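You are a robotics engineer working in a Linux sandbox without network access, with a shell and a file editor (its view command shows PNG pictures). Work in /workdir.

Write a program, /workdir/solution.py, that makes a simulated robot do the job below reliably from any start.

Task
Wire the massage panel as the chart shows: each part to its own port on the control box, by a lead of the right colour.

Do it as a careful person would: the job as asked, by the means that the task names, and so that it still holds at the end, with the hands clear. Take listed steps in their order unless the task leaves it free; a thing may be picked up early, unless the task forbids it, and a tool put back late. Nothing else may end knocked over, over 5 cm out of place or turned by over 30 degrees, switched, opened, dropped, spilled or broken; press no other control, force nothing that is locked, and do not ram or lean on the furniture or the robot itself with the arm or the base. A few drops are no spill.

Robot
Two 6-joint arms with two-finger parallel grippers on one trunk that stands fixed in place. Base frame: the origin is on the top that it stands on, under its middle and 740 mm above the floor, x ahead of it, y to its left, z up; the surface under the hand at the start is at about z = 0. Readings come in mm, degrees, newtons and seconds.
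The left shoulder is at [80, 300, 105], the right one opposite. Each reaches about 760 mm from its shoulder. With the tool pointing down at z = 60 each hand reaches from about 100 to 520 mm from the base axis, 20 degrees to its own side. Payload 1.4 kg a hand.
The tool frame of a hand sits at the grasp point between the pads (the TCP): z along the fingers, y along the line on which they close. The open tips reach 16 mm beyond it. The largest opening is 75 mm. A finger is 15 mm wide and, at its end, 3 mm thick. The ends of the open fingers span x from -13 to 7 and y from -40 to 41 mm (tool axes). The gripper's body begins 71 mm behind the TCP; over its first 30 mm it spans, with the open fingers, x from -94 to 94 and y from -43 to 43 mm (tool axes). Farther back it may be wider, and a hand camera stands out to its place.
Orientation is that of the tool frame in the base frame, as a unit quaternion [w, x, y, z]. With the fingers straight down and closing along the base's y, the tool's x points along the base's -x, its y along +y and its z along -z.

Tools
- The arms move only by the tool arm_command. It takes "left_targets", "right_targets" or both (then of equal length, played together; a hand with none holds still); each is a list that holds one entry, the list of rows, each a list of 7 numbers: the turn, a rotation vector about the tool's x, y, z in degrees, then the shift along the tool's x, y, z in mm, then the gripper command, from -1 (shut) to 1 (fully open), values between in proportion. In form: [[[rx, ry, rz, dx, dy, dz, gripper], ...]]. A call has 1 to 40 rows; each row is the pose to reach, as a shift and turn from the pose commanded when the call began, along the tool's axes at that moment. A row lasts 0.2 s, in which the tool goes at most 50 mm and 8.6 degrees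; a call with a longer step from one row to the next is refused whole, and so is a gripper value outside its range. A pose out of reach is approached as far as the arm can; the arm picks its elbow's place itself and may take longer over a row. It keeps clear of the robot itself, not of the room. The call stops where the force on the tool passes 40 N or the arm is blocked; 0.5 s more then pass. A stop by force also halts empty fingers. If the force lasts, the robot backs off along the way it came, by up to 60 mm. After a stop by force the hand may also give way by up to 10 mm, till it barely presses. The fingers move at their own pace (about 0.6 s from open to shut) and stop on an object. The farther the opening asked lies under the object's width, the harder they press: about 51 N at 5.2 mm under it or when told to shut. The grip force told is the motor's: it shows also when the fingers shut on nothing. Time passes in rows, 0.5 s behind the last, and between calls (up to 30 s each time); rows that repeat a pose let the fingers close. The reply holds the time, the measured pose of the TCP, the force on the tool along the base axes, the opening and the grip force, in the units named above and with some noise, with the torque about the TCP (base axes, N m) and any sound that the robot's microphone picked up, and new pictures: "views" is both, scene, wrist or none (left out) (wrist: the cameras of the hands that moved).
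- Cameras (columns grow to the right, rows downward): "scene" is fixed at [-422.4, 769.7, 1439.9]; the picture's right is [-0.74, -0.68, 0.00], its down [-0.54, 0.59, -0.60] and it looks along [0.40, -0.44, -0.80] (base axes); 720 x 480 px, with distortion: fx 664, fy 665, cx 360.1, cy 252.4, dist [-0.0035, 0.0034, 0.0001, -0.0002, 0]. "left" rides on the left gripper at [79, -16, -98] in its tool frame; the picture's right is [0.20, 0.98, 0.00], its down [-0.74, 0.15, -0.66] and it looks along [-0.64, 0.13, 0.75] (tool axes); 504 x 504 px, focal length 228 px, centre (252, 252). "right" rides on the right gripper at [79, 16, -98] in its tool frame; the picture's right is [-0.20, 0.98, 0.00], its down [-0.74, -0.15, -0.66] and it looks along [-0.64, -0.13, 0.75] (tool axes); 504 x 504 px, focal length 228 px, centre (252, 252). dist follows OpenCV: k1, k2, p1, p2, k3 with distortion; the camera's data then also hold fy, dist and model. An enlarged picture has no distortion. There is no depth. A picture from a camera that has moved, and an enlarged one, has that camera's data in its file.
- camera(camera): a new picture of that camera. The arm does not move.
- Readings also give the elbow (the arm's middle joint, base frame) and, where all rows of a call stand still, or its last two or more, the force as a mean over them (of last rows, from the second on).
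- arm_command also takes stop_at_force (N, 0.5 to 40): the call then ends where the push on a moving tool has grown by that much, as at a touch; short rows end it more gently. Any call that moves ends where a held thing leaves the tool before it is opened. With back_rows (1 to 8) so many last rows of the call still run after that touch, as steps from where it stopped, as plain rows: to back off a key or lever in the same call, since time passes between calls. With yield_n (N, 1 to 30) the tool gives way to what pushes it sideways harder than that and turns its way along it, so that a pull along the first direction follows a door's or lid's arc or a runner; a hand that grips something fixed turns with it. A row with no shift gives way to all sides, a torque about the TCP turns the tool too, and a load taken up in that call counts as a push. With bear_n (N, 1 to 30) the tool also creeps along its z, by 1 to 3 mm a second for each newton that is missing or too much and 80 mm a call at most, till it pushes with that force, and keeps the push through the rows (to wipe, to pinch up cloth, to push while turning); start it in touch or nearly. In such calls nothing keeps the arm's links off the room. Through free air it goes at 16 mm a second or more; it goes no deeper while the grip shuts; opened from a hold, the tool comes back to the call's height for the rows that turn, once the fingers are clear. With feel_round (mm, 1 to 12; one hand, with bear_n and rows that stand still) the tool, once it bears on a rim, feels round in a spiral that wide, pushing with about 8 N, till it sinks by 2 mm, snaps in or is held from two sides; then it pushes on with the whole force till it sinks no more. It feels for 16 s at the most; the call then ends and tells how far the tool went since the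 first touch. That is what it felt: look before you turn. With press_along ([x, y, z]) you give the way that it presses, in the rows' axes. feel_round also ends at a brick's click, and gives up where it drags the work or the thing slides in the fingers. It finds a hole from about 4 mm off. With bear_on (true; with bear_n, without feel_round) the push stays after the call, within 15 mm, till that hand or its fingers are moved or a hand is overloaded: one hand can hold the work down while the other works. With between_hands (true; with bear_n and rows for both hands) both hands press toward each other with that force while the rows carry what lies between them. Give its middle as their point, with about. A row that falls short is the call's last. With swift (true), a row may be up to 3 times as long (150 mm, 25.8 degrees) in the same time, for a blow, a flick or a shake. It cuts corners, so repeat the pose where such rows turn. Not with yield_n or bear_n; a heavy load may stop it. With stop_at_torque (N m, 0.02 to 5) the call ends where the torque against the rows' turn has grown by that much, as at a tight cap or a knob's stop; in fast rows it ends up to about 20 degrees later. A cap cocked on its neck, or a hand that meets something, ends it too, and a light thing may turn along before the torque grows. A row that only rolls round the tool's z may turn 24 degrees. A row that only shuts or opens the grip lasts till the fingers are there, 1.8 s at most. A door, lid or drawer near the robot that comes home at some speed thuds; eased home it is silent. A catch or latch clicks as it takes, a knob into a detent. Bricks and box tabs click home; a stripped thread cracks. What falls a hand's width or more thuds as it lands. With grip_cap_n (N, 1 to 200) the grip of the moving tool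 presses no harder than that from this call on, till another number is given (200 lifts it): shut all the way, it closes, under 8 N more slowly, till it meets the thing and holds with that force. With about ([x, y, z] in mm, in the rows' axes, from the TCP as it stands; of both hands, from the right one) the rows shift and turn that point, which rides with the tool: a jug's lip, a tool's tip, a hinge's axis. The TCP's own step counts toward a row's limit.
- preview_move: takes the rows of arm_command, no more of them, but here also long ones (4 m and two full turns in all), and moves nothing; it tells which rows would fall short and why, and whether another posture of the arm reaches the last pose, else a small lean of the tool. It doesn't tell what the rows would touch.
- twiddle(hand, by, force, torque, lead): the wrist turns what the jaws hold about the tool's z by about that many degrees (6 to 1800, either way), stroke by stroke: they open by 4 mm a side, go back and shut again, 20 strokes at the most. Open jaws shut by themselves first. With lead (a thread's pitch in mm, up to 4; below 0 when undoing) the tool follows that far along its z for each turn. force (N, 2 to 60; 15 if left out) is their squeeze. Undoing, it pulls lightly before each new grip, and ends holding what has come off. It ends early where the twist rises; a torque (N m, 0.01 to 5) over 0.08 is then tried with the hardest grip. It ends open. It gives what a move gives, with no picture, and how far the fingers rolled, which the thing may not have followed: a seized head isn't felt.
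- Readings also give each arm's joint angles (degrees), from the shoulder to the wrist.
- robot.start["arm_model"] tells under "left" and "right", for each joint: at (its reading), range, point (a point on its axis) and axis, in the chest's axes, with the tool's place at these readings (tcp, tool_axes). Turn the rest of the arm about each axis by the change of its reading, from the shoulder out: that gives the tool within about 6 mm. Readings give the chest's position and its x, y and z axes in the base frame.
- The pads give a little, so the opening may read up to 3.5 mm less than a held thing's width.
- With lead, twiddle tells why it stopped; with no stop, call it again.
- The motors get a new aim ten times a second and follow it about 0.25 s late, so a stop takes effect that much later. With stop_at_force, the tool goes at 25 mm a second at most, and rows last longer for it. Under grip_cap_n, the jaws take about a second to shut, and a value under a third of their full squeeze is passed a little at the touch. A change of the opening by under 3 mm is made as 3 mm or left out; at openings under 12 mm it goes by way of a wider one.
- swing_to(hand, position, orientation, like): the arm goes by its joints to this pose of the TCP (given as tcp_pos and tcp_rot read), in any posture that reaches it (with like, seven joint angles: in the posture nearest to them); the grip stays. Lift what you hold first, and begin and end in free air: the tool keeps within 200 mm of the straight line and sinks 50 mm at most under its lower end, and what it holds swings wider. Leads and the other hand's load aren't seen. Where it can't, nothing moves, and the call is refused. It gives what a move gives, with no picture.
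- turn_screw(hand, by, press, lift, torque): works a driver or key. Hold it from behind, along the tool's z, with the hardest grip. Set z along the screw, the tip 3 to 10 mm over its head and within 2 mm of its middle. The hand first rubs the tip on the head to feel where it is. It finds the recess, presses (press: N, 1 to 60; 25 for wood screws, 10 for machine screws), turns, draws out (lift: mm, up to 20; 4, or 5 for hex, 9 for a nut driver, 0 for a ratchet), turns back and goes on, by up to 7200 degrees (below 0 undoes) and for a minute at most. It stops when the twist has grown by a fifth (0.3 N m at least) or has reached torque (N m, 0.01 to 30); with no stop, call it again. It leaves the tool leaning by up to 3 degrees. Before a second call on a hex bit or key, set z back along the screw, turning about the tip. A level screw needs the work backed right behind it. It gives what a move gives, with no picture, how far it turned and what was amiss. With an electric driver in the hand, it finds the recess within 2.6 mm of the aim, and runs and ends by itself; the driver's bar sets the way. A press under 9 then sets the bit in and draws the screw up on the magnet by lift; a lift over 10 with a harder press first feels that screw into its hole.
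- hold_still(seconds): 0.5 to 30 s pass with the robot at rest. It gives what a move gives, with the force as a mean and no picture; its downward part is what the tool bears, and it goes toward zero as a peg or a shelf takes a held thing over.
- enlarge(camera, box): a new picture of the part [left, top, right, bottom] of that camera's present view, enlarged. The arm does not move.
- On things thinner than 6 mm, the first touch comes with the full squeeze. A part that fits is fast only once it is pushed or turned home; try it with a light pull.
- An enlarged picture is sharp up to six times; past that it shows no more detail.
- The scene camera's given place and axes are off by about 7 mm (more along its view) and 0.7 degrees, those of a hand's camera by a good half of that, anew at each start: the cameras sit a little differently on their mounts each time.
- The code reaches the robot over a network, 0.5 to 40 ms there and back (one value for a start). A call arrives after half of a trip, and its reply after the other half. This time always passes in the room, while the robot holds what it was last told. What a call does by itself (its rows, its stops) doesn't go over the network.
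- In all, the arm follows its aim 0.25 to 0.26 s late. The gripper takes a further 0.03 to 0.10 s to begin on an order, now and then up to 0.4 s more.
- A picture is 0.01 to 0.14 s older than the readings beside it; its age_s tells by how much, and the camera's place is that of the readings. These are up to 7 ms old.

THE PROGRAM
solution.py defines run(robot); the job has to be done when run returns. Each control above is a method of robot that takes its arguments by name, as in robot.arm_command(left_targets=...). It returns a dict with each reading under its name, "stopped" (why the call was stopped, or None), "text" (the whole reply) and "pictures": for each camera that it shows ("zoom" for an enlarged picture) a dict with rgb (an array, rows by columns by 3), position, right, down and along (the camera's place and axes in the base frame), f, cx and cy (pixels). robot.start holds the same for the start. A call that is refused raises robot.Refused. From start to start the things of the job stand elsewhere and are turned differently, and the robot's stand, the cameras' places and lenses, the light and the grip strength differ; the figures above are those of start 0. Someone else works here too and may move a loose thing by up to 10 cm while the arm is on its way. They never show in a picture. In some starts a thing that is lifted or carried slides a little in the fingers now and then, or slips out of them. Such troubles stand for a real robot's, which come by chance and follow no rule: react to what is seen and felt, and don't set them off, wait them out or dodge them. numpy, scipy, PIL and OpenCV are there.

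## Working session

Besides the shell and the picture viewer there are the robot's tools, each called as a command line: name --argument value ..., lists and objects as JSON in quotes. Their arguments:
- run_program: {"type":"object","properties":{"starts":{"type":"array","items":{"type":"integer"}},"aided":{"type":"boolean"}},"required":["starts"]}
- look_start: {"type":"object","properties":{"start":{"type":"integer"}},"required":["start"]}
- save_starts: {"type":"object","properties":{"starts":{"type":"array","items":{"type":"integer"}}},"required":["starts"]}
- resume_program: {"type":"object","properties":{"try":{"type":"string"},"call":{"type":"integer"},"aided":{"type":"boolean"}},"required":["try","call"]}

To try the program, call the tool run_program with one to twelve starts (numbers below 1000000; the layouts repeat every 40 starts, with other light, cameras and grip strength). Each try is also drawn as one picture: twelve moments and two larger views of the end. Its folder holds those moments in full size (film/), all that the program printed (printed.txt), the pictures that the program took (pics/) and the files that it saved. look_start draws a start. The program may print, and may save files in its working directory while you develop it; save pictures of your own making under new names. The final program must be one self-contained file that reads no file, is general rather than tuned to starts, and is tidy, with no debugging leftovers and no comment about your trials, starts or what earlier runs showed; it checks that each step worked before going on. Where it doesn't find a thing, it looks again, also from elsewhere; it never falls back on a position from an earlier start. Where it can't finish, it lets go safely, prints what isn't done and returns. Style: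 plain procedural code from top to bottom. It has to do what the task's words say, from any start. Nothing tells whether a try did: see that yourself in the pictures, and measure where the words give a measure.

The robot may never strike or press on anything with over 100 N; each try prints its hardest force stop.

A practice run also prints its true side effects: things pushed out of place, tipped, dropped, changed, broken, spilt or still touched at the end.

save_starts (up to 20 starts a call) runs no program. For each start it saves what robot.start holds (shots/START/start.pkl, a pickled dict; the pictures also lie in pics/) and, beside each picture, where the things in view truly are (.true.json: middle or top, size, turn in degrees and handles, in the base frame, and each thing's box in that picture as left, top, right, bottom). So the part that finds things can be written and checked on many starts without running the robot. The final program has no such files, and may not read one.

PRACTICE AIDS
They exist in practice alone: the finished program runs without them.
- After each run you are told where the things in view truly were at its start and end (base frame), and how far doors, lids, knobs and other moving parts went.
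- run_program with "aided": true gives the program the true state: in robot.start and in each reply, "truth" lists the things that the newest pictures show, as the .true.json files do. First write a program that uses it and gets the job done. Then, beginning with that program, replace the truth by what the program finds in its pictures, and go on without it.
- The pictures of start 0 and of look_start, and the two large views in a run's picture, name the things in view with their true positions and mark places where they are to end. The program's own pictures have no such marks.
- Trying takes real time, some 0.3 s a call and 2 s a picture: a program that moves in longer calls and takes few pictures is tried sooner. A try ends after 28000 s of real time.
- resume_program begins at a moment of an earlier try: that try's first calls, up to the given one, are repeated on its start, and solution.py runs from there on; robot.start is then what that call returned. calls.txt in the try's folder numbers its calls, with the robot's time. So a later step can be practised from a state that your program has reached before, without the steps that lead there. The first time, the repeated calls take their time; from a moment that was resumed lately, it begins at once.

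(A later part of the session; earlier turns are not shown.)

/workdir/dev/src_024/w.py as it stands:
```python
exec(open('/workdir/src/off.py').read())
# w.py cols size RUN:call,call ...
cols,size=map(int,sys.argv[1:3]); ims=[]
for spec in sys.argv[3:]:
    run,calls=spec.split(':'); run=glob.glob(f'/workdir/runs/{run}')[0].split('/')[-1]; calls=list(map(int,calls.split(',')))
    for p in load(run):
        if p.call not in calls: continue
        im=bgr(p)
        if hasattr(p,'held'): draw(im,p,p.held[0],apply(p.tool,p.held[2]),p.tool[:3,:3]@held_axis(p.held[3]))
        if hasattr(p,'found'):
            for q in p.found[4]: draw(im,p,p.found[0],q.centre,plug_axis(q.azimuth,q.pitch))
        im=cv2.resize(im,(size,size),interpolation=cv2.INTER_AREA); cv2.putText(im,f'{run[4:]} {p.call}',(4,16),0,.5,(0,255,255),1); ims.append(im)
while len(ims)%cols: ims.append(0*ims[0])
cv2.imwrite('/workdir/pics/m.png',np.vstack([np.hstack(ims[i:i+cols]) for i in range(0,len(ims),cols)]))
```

run_program --starts '[42,46,64,67,7,8,11,12,21,22,28,69]' --aided true

```text
start 42: the program ran to its end; ended at 1136 s after 814 calls; force stops 0; side effects: none; picture: runs/038_start42/film.png
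truly, at the start (base frame, mm): grey lead middle [391.0, 288.0, 3.0]; grey plug middle [248.0, 288.0, 6.0], turned -90.0 degrees; grey plug middle [535.0, 288.0, 6.0], turned -90.0 degrees; grey lead middle [391.0, -152.0, 3.0]; grey plug middle [248.0, -152.0, 6.0], turned -90.0 degrees; grey plug middle [535.0, -152.0, 6.0], turned -90.0 degrees; grey lead middle [349.0, 375.0, 3.0]; grey plug middle [205.0, 378.0, 6.0], turned -91.0 degrees; grey plug middle [492.0, 373.0, 6.0], turned -91.0 degrees; grey lead middle [349.0, -256.0, 3.0]; grey plug middle [205.0, -258.0, 6.0], turned -89.0 degrees; grey plug middle [493.0, -254.0, 6.0], turned -89.0 degrees; red lead middle [391.0, 326.0, 3.0]; red plug middle [248.0, 326.0, 6.0], turned -90.0 degrees; red plug middle [535.0, 326.0, 6.0], turned -90.0 degrees; blue lead middle [394.0, -196.0, 3.0]
truly, at the end (base frame, mm): grey lead middle [442.0, 172.0, 65.0]; grey plug middle [427.0, 116.0, 47.0], turned -9.0 degrees; grey plug middle [496.0, 213.0, 47.0], turned -16.0 degrees; grey lead middle [406.0, 142.0, 78.0]; grey plug middle [428.0, 52.0, 48.0], turned -21.0 degrees; grey plug middle [336.0, 213.0, 48.0], turned 30.0 degrees; grey lead middle [464.0, 5.0, 66.0]; grey plug middle [427.0, 84.0, 47.0], turned -160.0 degrees; grey plug middle [496.0, -76.0, 48.0], turned -106.0 degrees; grey lead middle [411.0, -31.0, 75.0]; grey plug middle [427.0, 20.0, 47.0], turned -80.0 degrees; grey plug middle [337.0, -76.0, 48.0], turned -133.0 degrees; red lead middle [469.0, 36.0, 56.0]; red plug middle [391.0, 32.0, 47.0], turned -169.0 degrees; red plug middle [511.0, 68.0, 48.0], turned 148.0 degrees; blue lead middle [374.0, 117.0, 64.0]
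All seven parts are wired.

start 46: the program ran to its end; ended at 1182 s after 866 calls; force stops 0; side effects: none; picture: runs/038_start46/film.png
truly, at the start (base frame, mm): grey lead middle [391.0, 288.0, 3.0]; grey plug middle [248.0, 288.0, 6.0], turned -90.0 degrees; grey plug middle [535.0, 288.0, 6.0], turned -90.0 degrees; grey lead middle [391.0, -152.0, 3.0]; grey plug middle [248.0, -152.0, 6.0], turned -90.0 degrees; grey plug middle [535.0, -152.0, 6.0], turned -90.0 degrees; grey lead middle [341.0, 365.0, 3.0]; grey plug middle [197.0, 363.0, 6.0], turned -89.0 degrees; grey plug middle [485.0, 367.0, 6.0], turned -89.0 degrees; grey lead middle [382.0, -259.0, 3.0]; grey plug middle [238.0, -250.0, 6.0], turned -94.0 degrees; grey plug middle [525.0, -269.0, 6.0], turned -94.0 degrees; red lead middle [391.0, 326.0, 3.0]; red plug middle [248.0, 326.0, 6.0], turned -90.0 degrees; red plug middle [535.0, 326.0, 6.0], turned -90.0 degrees; blue lead middle [391.0, -190.0, 3.0]
truly, at the end (base frame, mm): grey lead middle [445.0, 171.0, 63.0]; grey plug middle [427.0, 116.0, 47.0], turned -9.0 degrees; grey plug middle [496.0, 213.0, 47.0], turned -6.0 degrees; grey lead middle [403.0, 140.0, 77.0]; grey plug middle [428.0, 52.0, 47.0], turned -1.0 degrees; grey plug middle [336.0, 213.0, 47.0], turned 30.0 degrees; grey lead middle [460.0, 3.0, 63.0]; grey plug middle [427.0, 84.0, 47.0], turned -161.0 degrees; grey plug middle [496.0, -76.0, 48.0], turned -97.0 degrees; grey lead middle [418.0, -36.0, 82.0]; grey plug middle [427.0, 20.0, 47.0], turned -80.0 degrees; grey plug middle [337.0, -76.0, 48.0], turned 137.0 degrees; red lead middle [469.0, 45.0, 54.0]; red plug middle [391.0, 33.0, 48.0], turned -169.0 degrees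; red plug middle [511.0, 68.0, 48.0], turned 147.0 degrees; blue lead middle [375.0, 119.0, 69.0]
All seven parts are wired.

start 64: the program ran to its end; ended at 1141 s after 804 calls; force stops 0; side effects: none; picture: runs/038_start64/film.png
truly, at the start (base frame, mm): grey lead middle [391.0, 288.0, 3.0]; grey plug middle [248.0, 288.0, 6.0], turned -90.0 degrees; grey plug middle [535.0, 288.0, 6.0], turned -90.0 degrees; grey lead middle [391.0, -152.0, 3.0]; grey plug middle [248.0, -152.0, 6.0], turned -90.0 degrees; grey plug middle [535.0, -152.0, 6.0], turned -90.0 degrees; grey lead middle [392.0, 377.0, 3.0]; grey plug middle [249.0, 381.0, 6.0], turned -92.0 degrees; grey plug middle [536.0, 373.0, 6.0], turned -92.0 degrees; grey lead middle [431.0, -217.0, 3.0]; grey plug middle [288.0, -237.0, 6.0], turned -82.0 degrees; grey plug middle [573.0, -197.0, 6.0], turned -82.0 degrees; red lead middle [391.0, 326.0, 3.0]; red plug middle [248.0, 326.0, 6.0], turned -90.0 degrees; red plug middle [535.0, 326.0, 6.0], turned -90.0 degrees; blue lead middle [391.0, -190.0, 3.0]
truly, at the end (base frame, mm): grey lead middle [435.0, 174.0, 68.0]; grey plug middle [427.0, 116.0, 48.0], turned 2.0 degrees; grey plug middle [496.0, 213.0, 47.0], turned -16.0 degrees; grey lead middle [404.0, 140.0, 80.0]; grey plug middle [428.0, 52.0, 47.0], turned -10.0 degrees; grey plug middle [336.0, 213.0, 47.0], turned 30.0 degrees; grey lead middle [460.0, 4.0, 67.0]; grey plug middle [427.0, 84.0, 47.0], turned -161.0 degrees; grey plug middle [496.0, -76.0, 48.0], turned -97.0 degrees; grey lead middle [416.0, -43.0, 82.0]; grey plug middle [427.0, 20.0, 47.0], turned -120.0 degrees; grey plug middle [337.0, -77.0, 47.0], turned 137.0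 degrees; red lead middle [467.0, 52.0, 58.0]; red plug middle [391.0, 32.0, 47.0], turned -169.0 degrees; red plug middle [512.0, 68.0, 47.0], turned 147.0 degrees; blue lead middle [374.0, 118.0, 66.0]
All seven parts are wired.

start 67: the program ran to its end; ended at 1195 s after 826 calls; force stops 0; side effects: none; picture: runs/038_start67/film.png
truly, at the start (base frame, mm): grey lead middle [356.0, 253.0, 3.0]; grey plug middle [212.0, 253.0, 6.0], turned -90.0 degrees; grey plug middle [500.0, 253.0, 6.0], turned -90.0 degrees; grey lead middle [356.0, -187.0, 3.0]; grey plug middle [212.0, -187.0, 6.0], turned -90.0 degrees; grey plug middle [500.0, -187.0, 6.0], turned -90.0 degrees; grey lead middle [353.0, 358.0, 3.0]; grey plug middle [211.0, 340.0, 6.0], turned -83.0 degrees; grey plug middle [496.0, 376.0, 6.0], turned -83.0 degrees; grey lead middle [404.0, -279.0, 3.0]; grey plug middle [261.0, -268.0, 6.0], turned -94.0 degrees; grey plug middle [547.0, -290.0, 6.0], turned -94.0 degrees; red lead middle [335.0, 297.0, 3.0]; red plug middle [192.0, 305.0, 6.0], turned -93.0 degrees; red plug middle [479.0, 289.0, 6.0], turned -93.0 degrees; blue lead middle [344.0, -222.0, 3.0]
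truly, at the end (base frame, mm): grey lead middle [369.0, 105.0, 85.0]; grey plug middle [392.0, 17.0, 47.0], turned -39.0 degrees; grey plug middle [301.0, 178.0, 48.0], turned 30.0 degrees; grey lead middle [429.0, 129.0, 57.0]; grey plug middle [392.0, 81.0, 47.0], turned -1.0 degrees; grey plug middle [461.0, 178.0, 48.0], turned -14.0 degrees; grey lead middle [367.0, -70.0, 63.0]; grey plug middle [392.0, -15.0, 47.0], turned -160.0 degrees; grey plug middle [301.0, -112.0, 47.0], turned -134.0 degrees; grey lead middle [432.0, -26.0, 64.0]; grey plug middle [392.0, 49.0, 47.0], turned -90.0 degrees; grey plug middle [461.0, -112.0, 47.0], turned -67.0 degrees; red lead middle [430.0, 16.0, 57.0]; red plug middle [356.0, -3.0, 47.0], turned -169.0 degrees; red plug middle [476.0, 33.0, 48.0], turned 157.0 degrees; blue lead middle [339.0, 81.0, 63.0]
All seven parts are wired.

start 7: the program ran to its end; ended at 1497 s after 1116 calls; force stops 1, the hardest at 42 N; side effects: none; picture: runs/038_start7/film.png
truly, at the start (base frame, mm): grey lead middle [391.0, 288.0, 3.0]; grey plug middle [248.0, 288.0, 6.0], turned -90.0 degrees; grey plug middle [535.0, 288.0, 6.0], turned -90.0 degrees; grey lead middle [391.0, -152.0, 3.0]; grey plug middle [248.0, -152.0, 6.0], turned -90.0 degrees; grey plug middle [535.0, -152.0, 6.0], turned -90.0 degrees; grey lead middle [321.0, 401.0, 3.0]; grey plug middle [465.0, 406.0, 6.0], turned -88.0 degrees; grey lead middle [417.0, -242.0, 3.0]; grey plug middle [276.0, -272.0, 6.0], turned -78.0 degrees; grey plug middle [558.0, -213.0, 6.0], turned -78.0 degrees; red lead middle [391.0, 326.0, 3.0]; red plug middle [248.0, 326.0, 6.0], turned -90.0 degrees; red plug middle [535.0, 326.0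, 6.0], turned -90.0 degrees; blue lead middle [391.0, -190.0, 3.0]; blue plug middle [245.0, -190.0, 6.0], turned -90.0 degrees
truly, at the end (base frame, mm): grey lead middle [436.0, 179.0, 60.0]; grey plug middle [427.0, 117.0, 48.0], turned -9.0 degrees; grey plug middle [496.0, 213.0, 47.0], turned -18.0 degrees; grey lead middle [401.0, 141.0, 75.0]; grey plug middle [428.0, 52.0, 47.0], turned -20.0 degrees; grey plug middle [336.0, 213.0, 47.0], turned 30.0 degrees; grey lead middle [477.0, 10.0, 62.0]; grey plug middle [427.0, 84.0, 47.0], turned -159.0 degrees; grey plug middle [497.0, -76.0, 48.0], turned 163.0 degrees; grey lead middle [419.0, -37.0, 81.0]; grey plug middle [428.0, 20.0, 47.0], turned -80.0 degrees; grey plug middle [337.0, -76.0, 47.0], turned 137.0 degrees; red lead middle [464.0, 51.0, 56.0]; red plug middle [391.0, 32.0, 48.0], turned -168.0 degrees; red plug middle [512.0, 69.0, 48.0], turned -122.0 degrees; blue lead middle [335.0, 78.0, 60.0]
M1: the plug is not in the fingers.
HEAT: the plug did not go in.
HEAT: the fingers missed the plug.
All seven parts are wired.

start 8: the program ran to its end; ended at 1403 s after 922 calls; force stops 0; side effects: none; picture: runs/038_start8/film.png
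truly, at the start (base frame, mm): grey lead middle [356.0, 253.0, 3.0]; grey plug middle [212.0, 253.0, 6.0], turned -90.0 degrees; grey plug middle [500.0, 253.0, 6.0], turned -90.0 degrees; grey lead middle [356.0, -187.0, 3.0]; grey plug middle [500.0, -187.0, 6.0], turned -90.0 degrees; grey lead middle [449.0, 364.0, 3.0]; grey plug middle [305.0, 358.0, 6.0], turned -88.0 degrees; grey plug middle [592.0, 370.0, 6.0], turned -87.0 degrees; grey lead middle [316.0, -296.0, 3.0]; grey plug middle [174.0, -314.0, 6.0], turned -83.0 degrees; grey plug middle [459.0, -278.0, 6.0], turned -83.0 degrees; red lead middle [333.0, 329.0, 3.0]; red plug middle [194.0, 295.0, 6.0], turned -76.0 degrees; red plug middle [468.0, 377.0, 6.0], turned -66.0 degrees; blue lead middle [356.0, -225.0, 3.0]; blue plug middle [502.0, -225.0, 6.0], turned -90.0 degrees
truly, at the end (base frame, mm): grey lead middle [413.0, 134.0, 61.0]; grey plug middle [392.0, 81.0, 47.0], turned -20.0 degrees; grey plug middle [461.0, 178.0, 47.0], turned -15.0 degrees; grey lead middle [438.0, -23.0, 75.0]; grey plug middle [392.0, 49.0, 47.0], turned -91.0 degrees; grey plug middle [461.0, -112.0, 47.0], turned -68.0 degrees; grey lead middle [367.0, 105.0, 89.0]; grey plug middle [392.0, 17.0, 47.0], turned -40.0 degrees; grey plug middle [301.0, 178.0, 47.0], turned 30.0 degrees; grey lead middle [378.0, -80.0, 78.0]; grey plug middle [392.0, -15.0, 47.0], turned -140.0 degrees; grey plug middle [301.0, -112.0, 47.0], turned 137.0 degrees; red lead middle [428.0, 11.0, 66.0]; red plug middle [356.0, -3.0, 47.0], turned -79.0 degrees; red plug middle [476.0, 33.0, 48.0], turned 167.0 degrees; blue lead middle [341.0, 81.0, 65.0]
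M4: no grey lead is in reach.
M4: no grey lead is in reach.
All seven parts are wired.

start 11: the program ran to its end; ended at 1177 s after 826 calls; force stops 0; side effects: none; picture: runs/038_start11/film.png
truly, at the start (base frame, mm): grey lead middle [356.0, 253.0, 3.0]; grey plug middle [212.0, 253.0, 6.0], turned -90.0 degrees; grey plug middle [500.0, 253.0, 6.0], turned -90.0 degrees; grey lead middle [356.0, -187.0, 3.0]; grey plug middle [500.0, -187.0, 6.0], turned -90.0 degrees; grey lead middle [386.0, 364.0, 3.0]; grey plug middle [244.0, 341.0, 6.0], turned -81.0 degrees; grey plug middle [528.0, 386.0, 6.0], turned -81.0 degrees; grey lead middle [341.0, -308.0, 3.0]; grey plug middle [205.0, -260.0, 6.0], turned -110.0 degrees; grey plug middle [476.0, -357.0, 6.0], turned -110.0 degrees; red lead middle [356.0, 291.0, 3.0]; red plug middle [212.0, 291.0, 6.0], turned -90.0 degrees; red plug middle [500.0, 291.0, 6.0], turned -90.0 degrees; blue lead middle [342.0, -221.0, 3.0]; blue plug middle [488.0, -226.0, 6.0], turned -92.0 degrees
truly, at the end (base frame, mm): grey lead middle [414.0, 138.0, 63.0]; grey plug middle [392.0, 81.0, 47.0], turned -20.0 degrees; grey plug middle [461.0, 178.0, 47.0], turned -16.0 degrees; grey lead middle [368.0, 105.0, 76.0]; grey plug middle [392.0, 17.0, 47.0], turned -1.0 degrees; grey plug middle [301.0, 178.0, 47.0], turned 29.0 degrees; grey lead middle [415.0, -37.0, 64.0]; grey plug middle [392.0, 49.0, 47.0], turned -161.0 degrees; grey plug middle [461.0, -112.0, 48.0], turned -69.0 degrees; grey lead middle [373.0, -84.0, 78.0]; grey plug middle [392.0, -15.0, 48.0], turned -150.0 degrees; grey plug middle [301.0, -112.0, 48.0], turned 136.0 degrees; red lead middle [426.0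, 23.0, 57.0]; red plug middle [355.0, -3.0, 48.0], turned -169.0 degrees; red plug middle [476.0, 33.0, 47.0], turned 167.0 degrees; blue lead middle [339.0, 81.0, 66.0]
BATT: the free end can't be had.
All seven parts are wired.

start 12: the program ran to its end; ended at 1245 s after 852 calls; force stops 0; side effects: none; picture: runs/038_start12/film.png
truly, at the start (base frame, mm): grey lead middle [356.0, 253.0, 3.0]; grey plug middle [212.0, 253.0, 6.0], turned -90.0 degrees; grey plug middle [500.0, 253.0, 6.0], turned -90.0 degrees; grey lead middle [356.0, -187.0, 3.0]; grey plug middle [212.0, -187.0, 6.0], turned -90.0 degrees; grey plug middle [500.0, -187.0, 6.0], turned -90.0 degrees; grey lead middle [392.0, 362.0, 3.0]; grey plug middle [252.0, 394.0, 6.0], turned -102.0 degrees; grey plug middle [533.0, 333.0, 6.0], turned -101.0 degrees; grey lead middle [365.0, -285.0, 3.0]; grey plug middle [222.0, -304.0, 6.0], turned -82.0 degrees; grey plug middle [507.0, -266.0, 6.0], turned -82.0 degrees; red lead middle [287.0, 329.0, 3.0]; red plug middle [149.0, 291.0, 6.0], turned -75.0 degrees; red plug middle [426.0, 369.0, 6.0], turned -75.0 degrees; blue lead middle [289.0, -249.0, 3.0]
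truly, at the end (base frame, mm): grey lead middle [405.0, 140.0, 63.0]; grey plug middle [392.0, 81.0, 47.0], turned -10.0 degrees; grey plug middle [461.0, 178.0, 47.0], turned -17.0 degrees; grey lead middle [369.0, 103.0, 73.0]; grey plug middle [392.0, 17.0, 47.0], turned -1.0 degrees; grey plug middle [301.0, 178.0, 48.0], turned 29.0 degrees; grey lead middle [414.0, -37.0, 63.0]; grey plug middle [392.0, 49.0, 47.0], turned -161.0 degrees; grey plug middle [461.0, -112.0, 48.0], turned -68.0 degrees; grey lead middle [368.0, -84.0, 71.0]; grey plug middle [392.0, -15.0, 47.0], turned -150.0 degrees; grey plug middle [301.0, -112.0, 47.0], turned 137.0 degrees; red lead middle [427.0, 20.0, 58.0]; red plug middle [355.0, -3.0, 47.0], turned -170.0 degrees; red plug middle [476.0, 33.0, 48.0], turned 167.0 degrees; blue lead middle [341.0, 79.0, 66.0]
All seven parts are wired.

start 21: the program ran to its end; ended at 1450 s after 950 calls; force stops 0; side effects: none; picture: runs/038_start21/film.png
truly, at the start (base frame, mm): grey lead middle [356.0, 253.0, 3.0]; grey plug middle [500.0, 253.0, 6.0], turned -90.0 degrees; grey lead middle [356.0, -187.0, 3.0]; grey plug middle [212.0, -187.0, 6.0], turned -90.0 degrees; grey plug middle [500.0, -187.0, 6.0], turned -90.0 degrees; grey lead middle [291.0, 361.0, 3.0]; grey plug middle [148.0, 365.0, 6.0], turned -92.0 degrees; grey plug middle [435.0, 357.0, 6.0], turned -92.0 degrees; grey lead middle [339.0, -311.0, 3.0]; grey plug middle [198.0, -335.0, 6.0], turned -80.0 degrees; grey plug middle [481.0, -288.0, 6.0], turned -80.0 degrees; red lead middle [340.0, 284.0, 3.0]; red plug middle [196.0, 283.0, 6.0], turned -90.0 degrees; red plug middle [484.0, 284.0, 6.0], turned -90.0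 degrees; blue lead middle [372.0, -234.0, 3.0]; blue plug middle [227.0, -227.0, 6.0], turned -93.0 degrees
truly, at the end (base frame, mm): grey lead middle [368.0, 106.0, 88.0]; grey plug middle [392.0, 17.0, 47.0], turned -30.0 degrees; grey plug middle [301.0, 178.0, 48.0], turned 29.0 degrees; grey lead middle [431.0, 129.0, 58.0]; grey plug middle [392.0, 81.0, 47.0], turned -1.0 degrees; grey plug middle [461.0, 178.0, 47.0], turned -13.0 degrees; grey lead middle [368.0, -70.0, 65.0]; grey plug middle [392.0, -15.0, 47.0], turned -160.0 degrees; grey plug middle [301.0, -112.0, 47.0], turned -134.0 degrees; grey lead middle [443.0, -19.0, 64.0]; grey plug middle [392.0, 49.0, 47.0], turned -90.0 degrees; grey plug middle [461.0, -112.0, 47.0], turned -158.0 degrees; red lead middle [429.0, 12.0, 56.0]; red plug middle [356.0, -3.0, 47.0], turned -169.0 degrees; red plug middle [476.0, 33.0, 48.0], turned 167.0 degrees; blue lead middle [340.0, 80.0, 65.0]
M4: the plug can't be taken where it was seen.
M4: the plug can't be taken where it was seen.
All seven parts are wired.

start 22: the program ran to its end; ended at 1290 s after 870 calls; force stops 0; side effects: none; picture: runs/038_start22/film.png
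truly, at the start (base frame, mm): grey lead middle [356.0, 253.0, 3.0]; grey plug middle [500.0, 253.0, 6.0], turned -90.0 degrees; grey lead middle [356.0, -187.0, 3.0]; grey plug middle [212.0, -187.0, 6.0], turned -90.0 degrees; grey plug middle [500.0, -187.0, 6.0], turned -90.0 degrees; grey lead middle [397.0, 326.0, 3.0]; grey plug middle [255.0, 346.0, 6.0], turned -98.0 degrees; grey plug middle [539.0, 305.0, 6.0], turned -98.0 degrees; grey lead middle [290.0, -289.0, 3.0]; grey plug middle [148.0, -266.0, 6.0], turned -99.0 degrees; grey plug middle [432.0, -312.0, 6.0], turned -99.0 degrees; red lead middle [356.0, 291.0, 3.0]; red plug middle [212.0, 291.0, 6.0], turned -90.0 degrees; red plug middle [500.0, 291.0, 6.0], turned -90.0 degrees; blue lead middle [369.0, -270.0, 3.0]; blue plug middle [229.0, -231.0, 6.0], turned -106.0 degrees
truly, at the end (base frame, mm): grey lead middle [409.0, 138.0, 67.0]; grey plug middle [392.0, 81.0, 47.0], turned -20.0 degrees; grey plug middle [461.0, 178.0, 47.0], turned -16.0 degrees; grey lead middle [442.0, -19.0, 64.0]; grey plug middle [392.0, 49.0, 47.0], turned -90.0 degrees; grey plug middle [461.0, -112.0, 47.0], turned -158.0 degrees; grey lead middle [370.0, 106.0, 89.0]; grey plug middle [392.0, 17.0, 47.0], turned -40.0 degrees; grey plug middle [301.0, 178.0, 47.0], turned 30.0 degrees; grey lead middle [380.0, -83.0, 87.0]; grey plug middle [392.0, -15.0, 47.0], turned -140.0 degrees; grey plug middle [301.0, -112.0, 47.0], turned 137.0 degrees; red lead middle [429.0, 13.0, 58.0]; red plug middle [356.0, -3.0, 47.0], turned -169.0 degrees; red plug middle [476.0, 33.0, 48.0], turned 158.0 degrees; blue lead middle [341.0, 81.0, 64.0]
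M4: no grey lead is in reach.
All seven parts are wired.

start 28: the program ran to its end; ended at 1243 s after 848 calls; force stops 0; side effects: none; picture: runs/038_start28/film.png
truly, at the start (base frame, mm): grey lead middle [356.0, 253.0, 3.0]; grey plug middle [212.0, 253.0, 6.0], turned -90.0 degrees; grey plug middle [500.0, 253.0, 6.0], turned -90.0 degrees; grey lead middle [356.0, -187.0, 3.0]; grey plug middle [500.0, -187.0, 6.0], turned -90.0 degrees; grey lead middle [390.0, 359.0, 3.0]; grey plug middle [249.0, 386.0, 6.0], turned -101.0 degrees; grey plug middle [531.0, 332.0, 6.0], turned -101.0 degrees; grey lead middle [308.0, -289.0, 3.0]; grey plug middle [166.0, -311.0, 6.0], turned -81.0 degrees; grey plug middle [450.0, -266.0, 6.0], turned -81.0 degrees; red lead middle [356.0, 291.0, 3.0]; red plug middle [212.0, 291.0, 6.0], turned -90.0 degrees; red plug middle [500.0, 291.0, 6.0], turned -90.0 degrees; blue lead middle [361.0, -227.0, 3.0]; blue plug middle [507.0, -222.0, 6.0], turned -88.0 degrees
truly, at the end (base frame, mm): grey lead middle [408.0, 140.0, 60.0]; grey plug middle [392.0, 81.0, 47.0], turned -10.0 degrees; grey plug middle [461.0, 178.0, 47.0], turned -16.0 degrees; grey lead middle [367.0, 105.0, 77.0]; grey plug middle [392.0, 17.0, 47.0], turned -1.0 degrees; grey plug middle [301.0, 178.0, 47.0], turned 30.0 degrees; grey lead middle [422.0, -36.0, 54.0]; grey plug middle [392.0, 49.0, 47.0], turned -161.0 degrees; grey plug middle [461.0, -112.0, 47.0], turned -69.0 degrees; grey lead middle [376.0, -80.0, 75.0]; grey plug middle [392.0, -15.0, 48.0], turned -149.0 degrees; grey plug middle [301.0, -112.0, 47.0], turned 137.0 degrees; red lead middle [432.0, 16.0, 57.0]; red plug middle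 [355.0, -3.0, 48.0], turned -169.0 degrees; red plug middle [476.0, 33.0, 47.0], turned 157.0 degrees; blue lead middle [341.0, 79.0, 65.0]
All seven parts are wired.

start 69: the program ran to its end; ended at 747 s after 449 calls; force stops 0; side effects: none; picture: runs/038_start69/film.png
truly, at the start (base frame, mm): grey lead middle [356.0, 253.0, 3.0]; grey plug middle [212.0, 253.0, 6.0], turned -90.0 degrees; grey plug middle [500.0, 253.0, 6.0], turned -90.0 degrees; grey lead middle [356.0, -187.0, 3.0]; grey plug middle [500.0, -187.0, 6.0], turned -90.0 degrees; grey lead middle [287.0, 357.0, 3.0]; grey plug middle [146.0, 331.0, 6.0], turned -80.0 degrees; grey plug middle [429.0, 382.0, 6.0], turned -80.0 degrees; grey lead middle [308.0, -269.0, 3.0]; grey plug middle [451.0, -287.0, 6.0], turned -99.0 degrees; red lead middle [342.0, 291.0, 3.0]; red plug middle [199.0, 292.0, 6.0], turned -91.0 degrees; red plug middle [486.0, 289.0, 6.0], turned -91.0 degrees; blue lead middle [366.0, -224.0, 3.0]; blue plug middle [512.0, -229.0, 6.0], turned -89.0 degrees; yellow lead middle [237.0, 65.0, 3.0]
truly, at the end (base frame, mm): grey lead middle [356.0, 253.0, 3.0]; grey plug middle [212.0, 253.0, 6.0], turned -90.0 degrees; grey plug middle [500.0, 253.0, 6.0], turned -90.0 degrees; grey lead middle [349.0, -240.0, 3.0]; grey plug middle [216.0, -198.0, 6.0], turned -127.0 degrees; grey plug middle [491.0, -236.0, 6.0], turned -79.0 degrees; grey lead middle [287.0, 357.0, 3.0]; grey plug middle [146.0, 331.0, 6.0], turned -80.0 degrees; grey plug middle [429.0, 382.0, 6.0], turned -80.0 degrees; grey lead middle [308.0, -269.0, 3.0]; grey plug middle [168.0, -242.0, 6.0], turned -107.0 degrees; grey plug middle [451.0, -287.0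, 6.0], turned -99.0 degrees; red lead middle [342.0, 291.0, 3.0]; red plug middle [199.0, 292.0, 6.0], turned -90.0 degrees; red plug middle [486.0, 289.0, 6.0], turned -90.0 degrees; blue lead middle [328.0, -177.0, 16.0]
HAND: the panel has shifted.
HAND: the fingers missed the plug.
HAND: stopped in row 6 (right hand): the force on the tool changed by as much as was asked; the commanded pose now lies on the row's line, as far along as the tool got.
HAND: stopped in row 6 (right hand): the force on the tool changed by as much as was asked; the commanded pose now lies on the row's line, as far along as the tool got.
HAND: stopped in row 5 (right hand): the force on the tool changed by as much as was asked; the commanded pose now lies on the row's line, as far along as the tool got.
HAND: no blue lead is in reach.
HAND: no blue lead is in reach.
HAND: no blue lead is in reach.
enough
```

```bash
cd /workdir/src; a=$(grep "===== HAND 0" ../runs/038_start69/notes.txt | head -1 | cut -d' ' -f1); awk -v a=$a '$1>=a && $1<=330' ../runs/038_start69/notes.txt | grep -v ' push \|plans\|\[\]$' | sed 's/centre=//g; s/azimuth/az/g' | cut -c1-190; python3 w.py 5 320 038_start69:$a-260
```

```text
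157 panel (0.3 -0.4) -0.01 0.62
157 ===== HAND 0 t 229.6
161  look right (-170.0 -290.0 6.0) [{(-161.7 -242.1 5.9) az=172.6 pitch=-2.3 roll=0 fit=0.94}]
163 pick {(-160.7 -240.6 4.6) az=172.5 pitch=-0.25 roll=0 fit=1.02} {cost=0.00 point=(-153.8 -241.5 4.6) az=172.5 tilt=-15 gap=28.0 back=7}
167   probe (-2.1 0.5 5.1) [7.3 -3.6 19.9]
169   gap 10.7 52.8
170   held {angle=79.0 ahead=10.2 fit=1.8} tilt 94.6 [90 90]
172   held {angle=84.0 ahead=10.2 fit=1.8} tilt 98.8 [89]
174   held {angle=80.0 ahead=10.4 fit=1.7} tilt 94.7 [89]
176   held {angle=79.0 ahead=10.2 fit=1.7} tilt 93.7 [89]
176 wall [(-57.8 -151.0 36.0) 165 17]
176  fitting False
178   held {angle=83.0 ahead=10.2 fit=1.8} tilt 59.3 [52]
180   held {angle=3.0 ahead=15.0 fit=1.8} tilt 20.7 [52]
182   held {angle=90.0 ahead=10.2 fit=1.8} tilt 66.1 [52]
184    rim (-2.5 0.2 0.0) 0.94
194    rim (-4.5 2.2 0.0) 0.87
196   held {angle=22.0 ahead=5.0 fit=2.3} tilt 5.5 [14]
199   held {angle=23.0 ahead=5.2 fit=2.5} tilt 7.0 [15]
199  fitting {cost=0.00 az=-90 tilt=25.0}
205   held {angle=23.0 ahead=4.8 fit=2.3} tilt 1.8 [7]
208    ring (-1.1 -0.7 0.0) 0.82
208   hop 0 aim (0.0 7.5 -0.6) tip (-1.6 8.2 3.9) miss (-0.1 -14.3) [-0.20 -2.1 12.4]
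211    ring (-0.6 -0.5 0.0) 0.73
211   hop 1 aim (-0.1 -6.8 -0.6) tip (-0.3 -6.9 4.5) miss (-1.1 0.4) [-2.0 -2.0 5.4]
214    ring (-0.8 -0.3 0.0) 0.73
214   hop 2 aim (-1.0 -6.4 -0.6) tip (-2.0 -6.2 4.4) miss (0.5 0.0) [-0.20 -0.20 8.0]
215   feel (2.6 23.4 -13.9) [-3.2 -0.10 21.9] False
216   feel (-0.6 26.6 -26.1) [-3.4 -3.3 27.4] False
217   eased (1.9 25.4 -17.9) [-3.3 2.1 9.2]
218   held {angle=43.0 ahead=6.0 fit=1.04} tilt 10.7 [59]
218   depth 17.9 {angle=43.0 ahead=6.0 fit=1.04}
220   held {angle=100.0 ahead=8.0 fit=1.9} tilt 74.7 [67]
220  fitting False
222   held {angle=100.0 ahead=8.8 fit=2.0} tilt 71.6 [65]
224    rim (18.5 16.2 0.0) 0.26
233    rim (-24.5 15.0 0.0) 0.31
235   held {angle=12.0 ahead=-7.8 fit=0.15} tilt 5.2 [75]
238   held {angle=96.0 ahead=8.4 fit=2.2} tilt 79.0 [75]
238  fitting False
240   held {angle=98.0 ahead=8.4 fit=2.2} tilt 68.5 [63]
242    rim (-17.8 15.2 0.0) 0.31
242 TROUBLE the panel has shifted
252 panel (4.4 -87.6) -3.0 0.60
256 panel (-1.0 -1.8) -0.39 0.68
258 panel (0.3 -0.2) -0.06 0.64
258 ===== HAND 0 t 375.4
260  look right (-156.4 -210.3 6.0) [{(-150.7 -166.6 7.4) az=165.3 pitch=6.6 roll=0 fit=0.95}]
262 pick {(-153.1 -167.3 10.4) az=165.9 pitch=8.5 roll=45 fit=0.96} {cost=10.0 point=(-146.4 -169.0 11.4) az=165.9 tilt=-5 gap=28.0 back=7}
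265   probe (3.0 4.6 -1.0) [2.4 0.60 9.1]
267   gap 10.7 53.2
268   held {angle=96.0 ahead=12.2 fit=1.9} tilt 101.5 [90 95]
268   REGRIP
271   probe (1.3 0.0 -0.1) [3.2 -1.8 16.2]
273   gap 0.00 40.4
273 TROUBLE the fingers missed the plug
279 panel (0.4 -0.3) -0.10 0.62
279 ===== HAND 0 t 404.5
281  look right (-156.2 -171.2 6.0) [{(-154.3 -174.7 6.4) az=162.9 pitch=3.0 roll=0 fit=0.92}]
283 pick {(-155.9 -173.5 5.2) az=163.4 pitch=-1.7 roll=0 fit=0.96} {cost=20.0 point=(-149.2 -175.5 5.0) az=163.4 tilt=5 gap=28.0 back=7}
286 STOP stopped in row 6 (right hand): the force on the tool changed by as much as was asked; the commanded pose now lies on the row's line, as far along as the tool got
286 TROUBLE stopped in row 6 (right hand): the force on the tool changed by as much as was asked; the commanded pose now lies on the row's line, as far along as the tool got
292 panel (0.0 0.6) 0.06 0.65
292 ===== HAND 0 t 426.2
294  look right (-156.2 -171.2 6.0) [{(-154.4 -175.1 6.0) az=162.4 pitch=0.87 roll=0 fit=0.92}]
296 pick {(-155.4 -174.3 5.4) az=162.6 pitch=-2.9 roll=0 fit=0.95} {cost=20.0 point=(-148.7 -176.4 5.1) az=162.6 tilt=5 gap=28.0 back=7}
301 STOP stopped in row 6 (right hand): the force on the tool changed by as much as was asked; the commanded pose now lies on the row's line, as far along as the tool got
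301 TROUBLE stopped in row 6 (right hand): the force on the tool changed by as much as was asked; the commanded pose now lies on the row's line, as far along as the tool got
307 panel (0.1 0.1) 0.09 0.63
307 ===== HAND 0 t 449.7
309  look right (-156.2 -171.2 6.0) [{(-154.3 -175.0 5.9) az=162.7 pitch=0.20 roll=0 fit=0.96}]
311  look right (-156.4 -210.3 6.0) [{(-156.7 -176.0 6.0) az=163.2 pitch=-2.2 roll=0 fit=0.94}]
313 pick {(-156.2 -173.8 4.7) az=163.3 pitch=-2.4 roll=0 fit=0.98} {cost=20.0 point=(-149.5 -175.8 4.4) az=163.3 tilt=5 gap=28.0 back=7}
317 STOP stopped in row 5 (right hand): the force on the tool changed by as much as was asked; the commanded pose now lies on the row's line, as far along as the tool got
317 TROUBLE stopped in row 5 (right hand): the force on the tool changed by as much as was asked; the commanded pose now lies on the row's line, as far along as the tool got
323 panel (-0.2 0.9) 0.11 0.66
323 ===== HAND 0 t 475.3
325  look right (-156.2 -171.2 6.0) [{(-154.7 -175.6 5.8) az=163.0 pitch=-0.11 roll=0 fit=0.99}]
327  look right (-156.4 -210.3 6.0) [{(-155.7 -175.4 5.9) az=163.7 pitch=-1.38 roll=0 fit=0.94}]
```

View /workdir/pics/m.png

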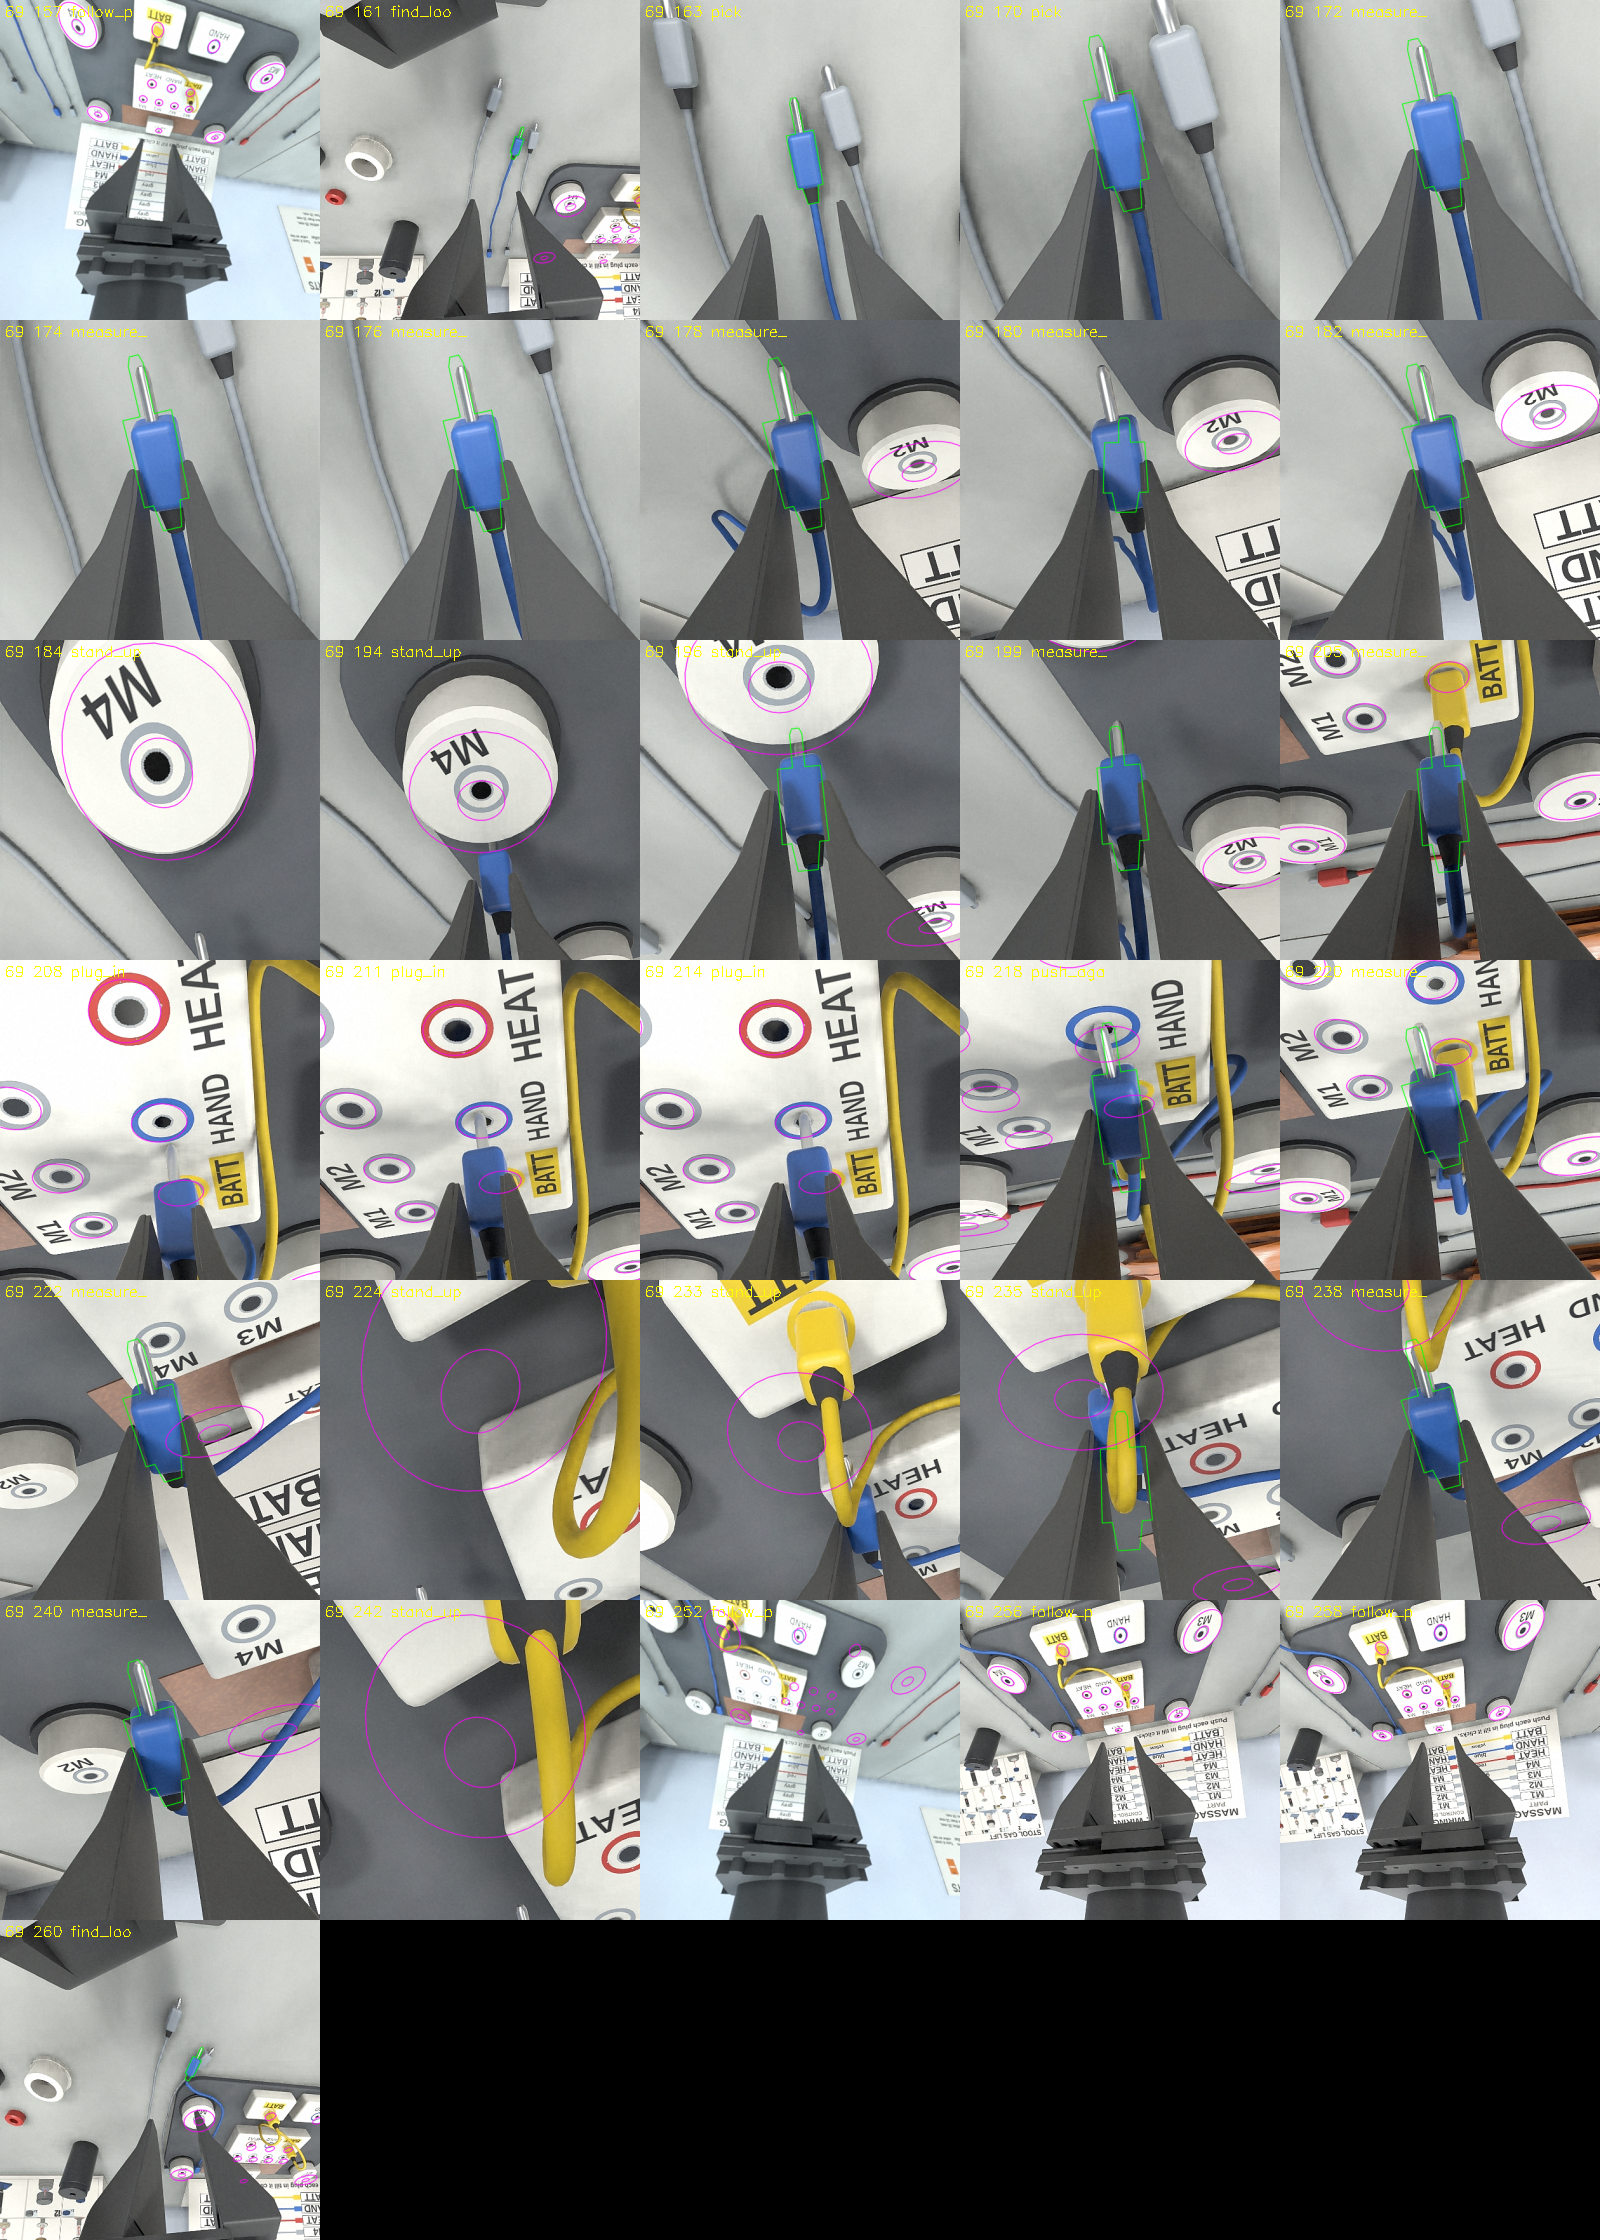

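```bash
cd /workdir/src; cat > q5.py <<'E'
import re,glob,collections,numpy as np
R=[]
for d in sorted(glob.glob('/workdir/runs/03[1-8]*')):
    L=open(d+'/notes.txt').read().split('\n'); name=None
    for i,l in enumerate(L):
        m=re.search(r'===== (\w+) (\d)',l)
        if m: name=m[1]+'.'+m[2]
        m=re.search(r' pick \{centre=\((\S+) (\S+) (\S+)\).*pitch=(\S+) roll=(\S+).*point=\((\S+) (\S+) (\S+)\).*gap=(\S+)',l)
        if m: pk=m
        m=re.search(r'probe \((\S+) (\S+) (\S+)\) \[(\S+) (\S+) (\S+)\]',l)
        if m:
            nxt=' '.join(L[i+1:i+7]).split('=====')[0].split('fitting')[0]; fits=[float(x) for x in re.findall(r'held \{[^}]*fit=(\S+)\}',nxt)]
            R.append((d[-11:],l.split()[0],name,float(pk[3]),float(pk[4]),float(m[3]),float(m[6]),max(fits or [0])))
        if 'STOP' in l and 'as was asked' in l: print(d[-11:],l.split()[0],name,'STOP',pk[1],pk[2],pk[3],pk[9])
dz=np.array([r[5] for r in R]); print(len(R),np.histogram(dz,np.arange(-6,8))[0])
print(np.histogram([r[7] for r in R],[0,1,1.5,1.7,1.8,1.9,2,2.1,2.2,2.4,4])[0])
for r in R:
    if r[5]>2.2 or 0<r[7]<1.95: print(r)
E
python3 q5.py
```

```text
032_start29 502 HAND.0 STOP -146.2 -273.2 5.6 28.0
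33_start139 122 BATT.0 STOP -144.2 -161.2 9.6 28.0
33_start139 137 BATT.0 STOP -143.0 -160.5 9.8 28.0
035_start29 165 HAND.0 STOP -161.8 -240.2 5.4 28.0
037_start55 57 BATT.0 STOP -146.2 128.6 5.7 19.0
038_start69 286 HAND.0 STOP -155.9 -173.5 5.2 28.0
038_start69 301 HAND.0 STOP -155.4 -174.3 5.4 28.0
038_start69 317 HAND.0 STOP -156.2 -173.8 4.7 28.0
870 [  0   0  16 106 231 256 153  67  27   5   4   5   0]
[ 21   2   0   2   3  22  92 108 193 427]
('031_start10', '325', 'M1.1', 7.4, 15.2, -2.0, 0.7, 1.29)
('031_start10', '789', 'M4.0', 5.0, 0.08, -0.3, 7.7, 1.9)
('031_start11', '406', 'M2.1', 8.3, 3.3, 0.5, 6.8, 1.9)
('031_start12', '266', 'HAND.1', 6.3, 3.6, 2.6, 11.7, 2.6)
('31_start120', '434', 'M2.1', 8.1, -6.0, 1.2, 5.0, 1.9)
('031_start22', '749', 'M4.0', 3.4, -0.05, 0.1, 8.5, 1.9)
('031_start23', '404', 'M2.1', 6.1, 1.49, 2.5, 8.3, 2.2)
('031_start23', '696', 'M4.0', 7.2, 1.18, 2.9, 8.7, 2.1)
('031_start29', '164', 'HAND.0', 5.2, -1.11, 4.7, 22.1, 2.1)
('/031_start7', '476', 'M2.1', 8.7, 26.3, 2.3, 13.1, 2.1)
('/031_start7', '532', 'M3.0', 6.8, 1.6, 2.7, 9.3, 2.1)
('34_start219', '184', 'HAND.1', 8.0, 15.4, 4.2, 23.3, 2.5)
('034_start23', '193', 'HAND.1', 5.9, 0.42, 2.4, 9.3, 2.3)
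('034_start99', '193', 'HAND.1', 8.9, 12.9, 3.4, 18.3, 2.6)
('035_start29', '180', 'HAND.0', 5.2, -0.76, 4.9, 21.0, 2.0)
('035_start69', '181', 'HAND.0', 5.5, -1.02, 4.7, 20.6, 2.0)
('035_start69', '240', 'HAND.0', 8.8, 17.4, 2.6, 19.5, 2.2)
('/036_start1', '344', 'M1.1', 6.7, 9.9, 5.3, 21.0, 2.2)
('36_start103', '313', 'M1.1', 6.8, 2.7, 2.7, 6.2, 2.0)
('36_start103', '708', 'M4.0', 6.8, 0.8, 3.1, 9.6, 2.1)
('036_start13', '213', 'HAND.1', 6.2, 1.32, 2.4, 8.2, 2.6)
('036_start14', '424', 'M2.1', 14.3, -0.43, 2.7, 7.0, 2.3)
('036_start16', '366', 'M2.0', 4.8, 0.03, 5.6, 7.9, 1.9)
('036_start16', '482', 'M3.0', 4.8, -0.02, -0.8, 7.7, 1.9)
('036_start18', '686', 'M4.0', 5.1, 0.22, -1.0, 4.1, 1.9)
('/036_start2', '434', 'M2.1', 17.3, -0.3, -1.4, 2.1, 1.9)
('/036_start2', '500', 'M3.0', 5.9, -1.9, 3.1, 10.8, 2.1)
('036_start40', '426', 'M2.1', 8.1, 4.8, 1.3, 6.8, 1.7)
('037_start15', '273', 'M1.0', 3.7, -0.19, 0.3, 8.8, 1.9)
('037_start15', '772', 'M4.0', 8.7, 24.9, -2.3, 0.3, 1.7)
('037_start19', '518', 'M3.1', 6.5, 3.5, -2.0, 1.5, 1.9)
('037_start25', '328', 'M1.1', 8.8, 20.1, 3.4, 8.5, 2.2)
('037_start26', '375', 'M2.0', 5.6, -1.28, 0.5, 0.4, 1.9)
('037_start26', '433', 'M2.1', 8.7, 6.2, 1.5, 7.3, 1.9)
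('037_start26', '550', 'M3.1', 11.3, 28.3, -1.8, 0.2, 1.9)
('/037_start3', '415', 'M2.1', 6.0, 0.15, 2.8, 8.9, 2.1)
('037_start55', '232', 'HAND.1', 6.5, 1.7, 2.5, 8.1, 2.7)
('037_start55', '339', 'M1.1', 7.2, 13.9, 5.7, 17.2, 2.2)
('037_start55', '775', 'M4.0', 11.9, 30.7, -1.8, 0.6, 1.8)
('/037_start6', '429', 'M2.1', 6.3, 3.8, 2.7, 6.1, 1.9)
('/037_start6', '766', 'M4.1', 7.4, 14.7, -1.7, 0.8, 1.9)
('037_start63', '420', 'M2.1', 6.0, 1.05, 2.3, 9.7, 2.1)
('037_start63', '703', 'M4.0', 6.9, 3.2, 2.8, 8.3, 2.1)
('038_start11', '451', 'M2.1', 8.3, 5.3, 2.5, 6.7, 1.9)
('038_start22', '776', 'M4.0', 4.6, -0.49, -0.9, 6.5, 1.9)
('038_start28', '372', 'M2.0', 5.6, 0.09, -1.4, 8.4, 1.9)
('038_start28', '429', 'M2.1', 6.3, 2.5, 2.3, 6.2, 2.0)
('038_start42', '325', 'M1.1', 7.2, 11.5, 5.6, 15.3, 2.2)
('038_start46', '223', 'HAND.1', 6.6, 2.0, 2.3, 7.9, 2.5)
('038_start46', '423', 'M2.0', 5.8, 1.29, -0.1, 5.0, 1.8)
('038_start46', '485', 'M2.1', 6.2, 0.37, 2.8, 7.2, 2.0)
('038_start46', '762', 'M4.0', 5.4, -0.22, -1.6, 8.9, 1.9)
('038_start64', '428', 'M2.1', 6.3, 1.18, 2.7, 7.6, 1.9)
('038_start69', '167', 'HAND.0', 4.6, -0.25, 5.1, 19.9, 1.8)
('038_start69', '265', 'HAND.0', 10.4, 8.5, -1.0, 9.1, 1.9)
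('/038_start7', '338', 'M1.1', 5.3, -0.03, -0.8, 4.0, 1.35)
('/038_start7', '546', 'M3.0', 6.9, -2.6, 3.0, 8.9, 2.1)
('/038_start8', '269', 'M1.0', 5.1, -0.79, -0.7, 6.8, 1.9)
```

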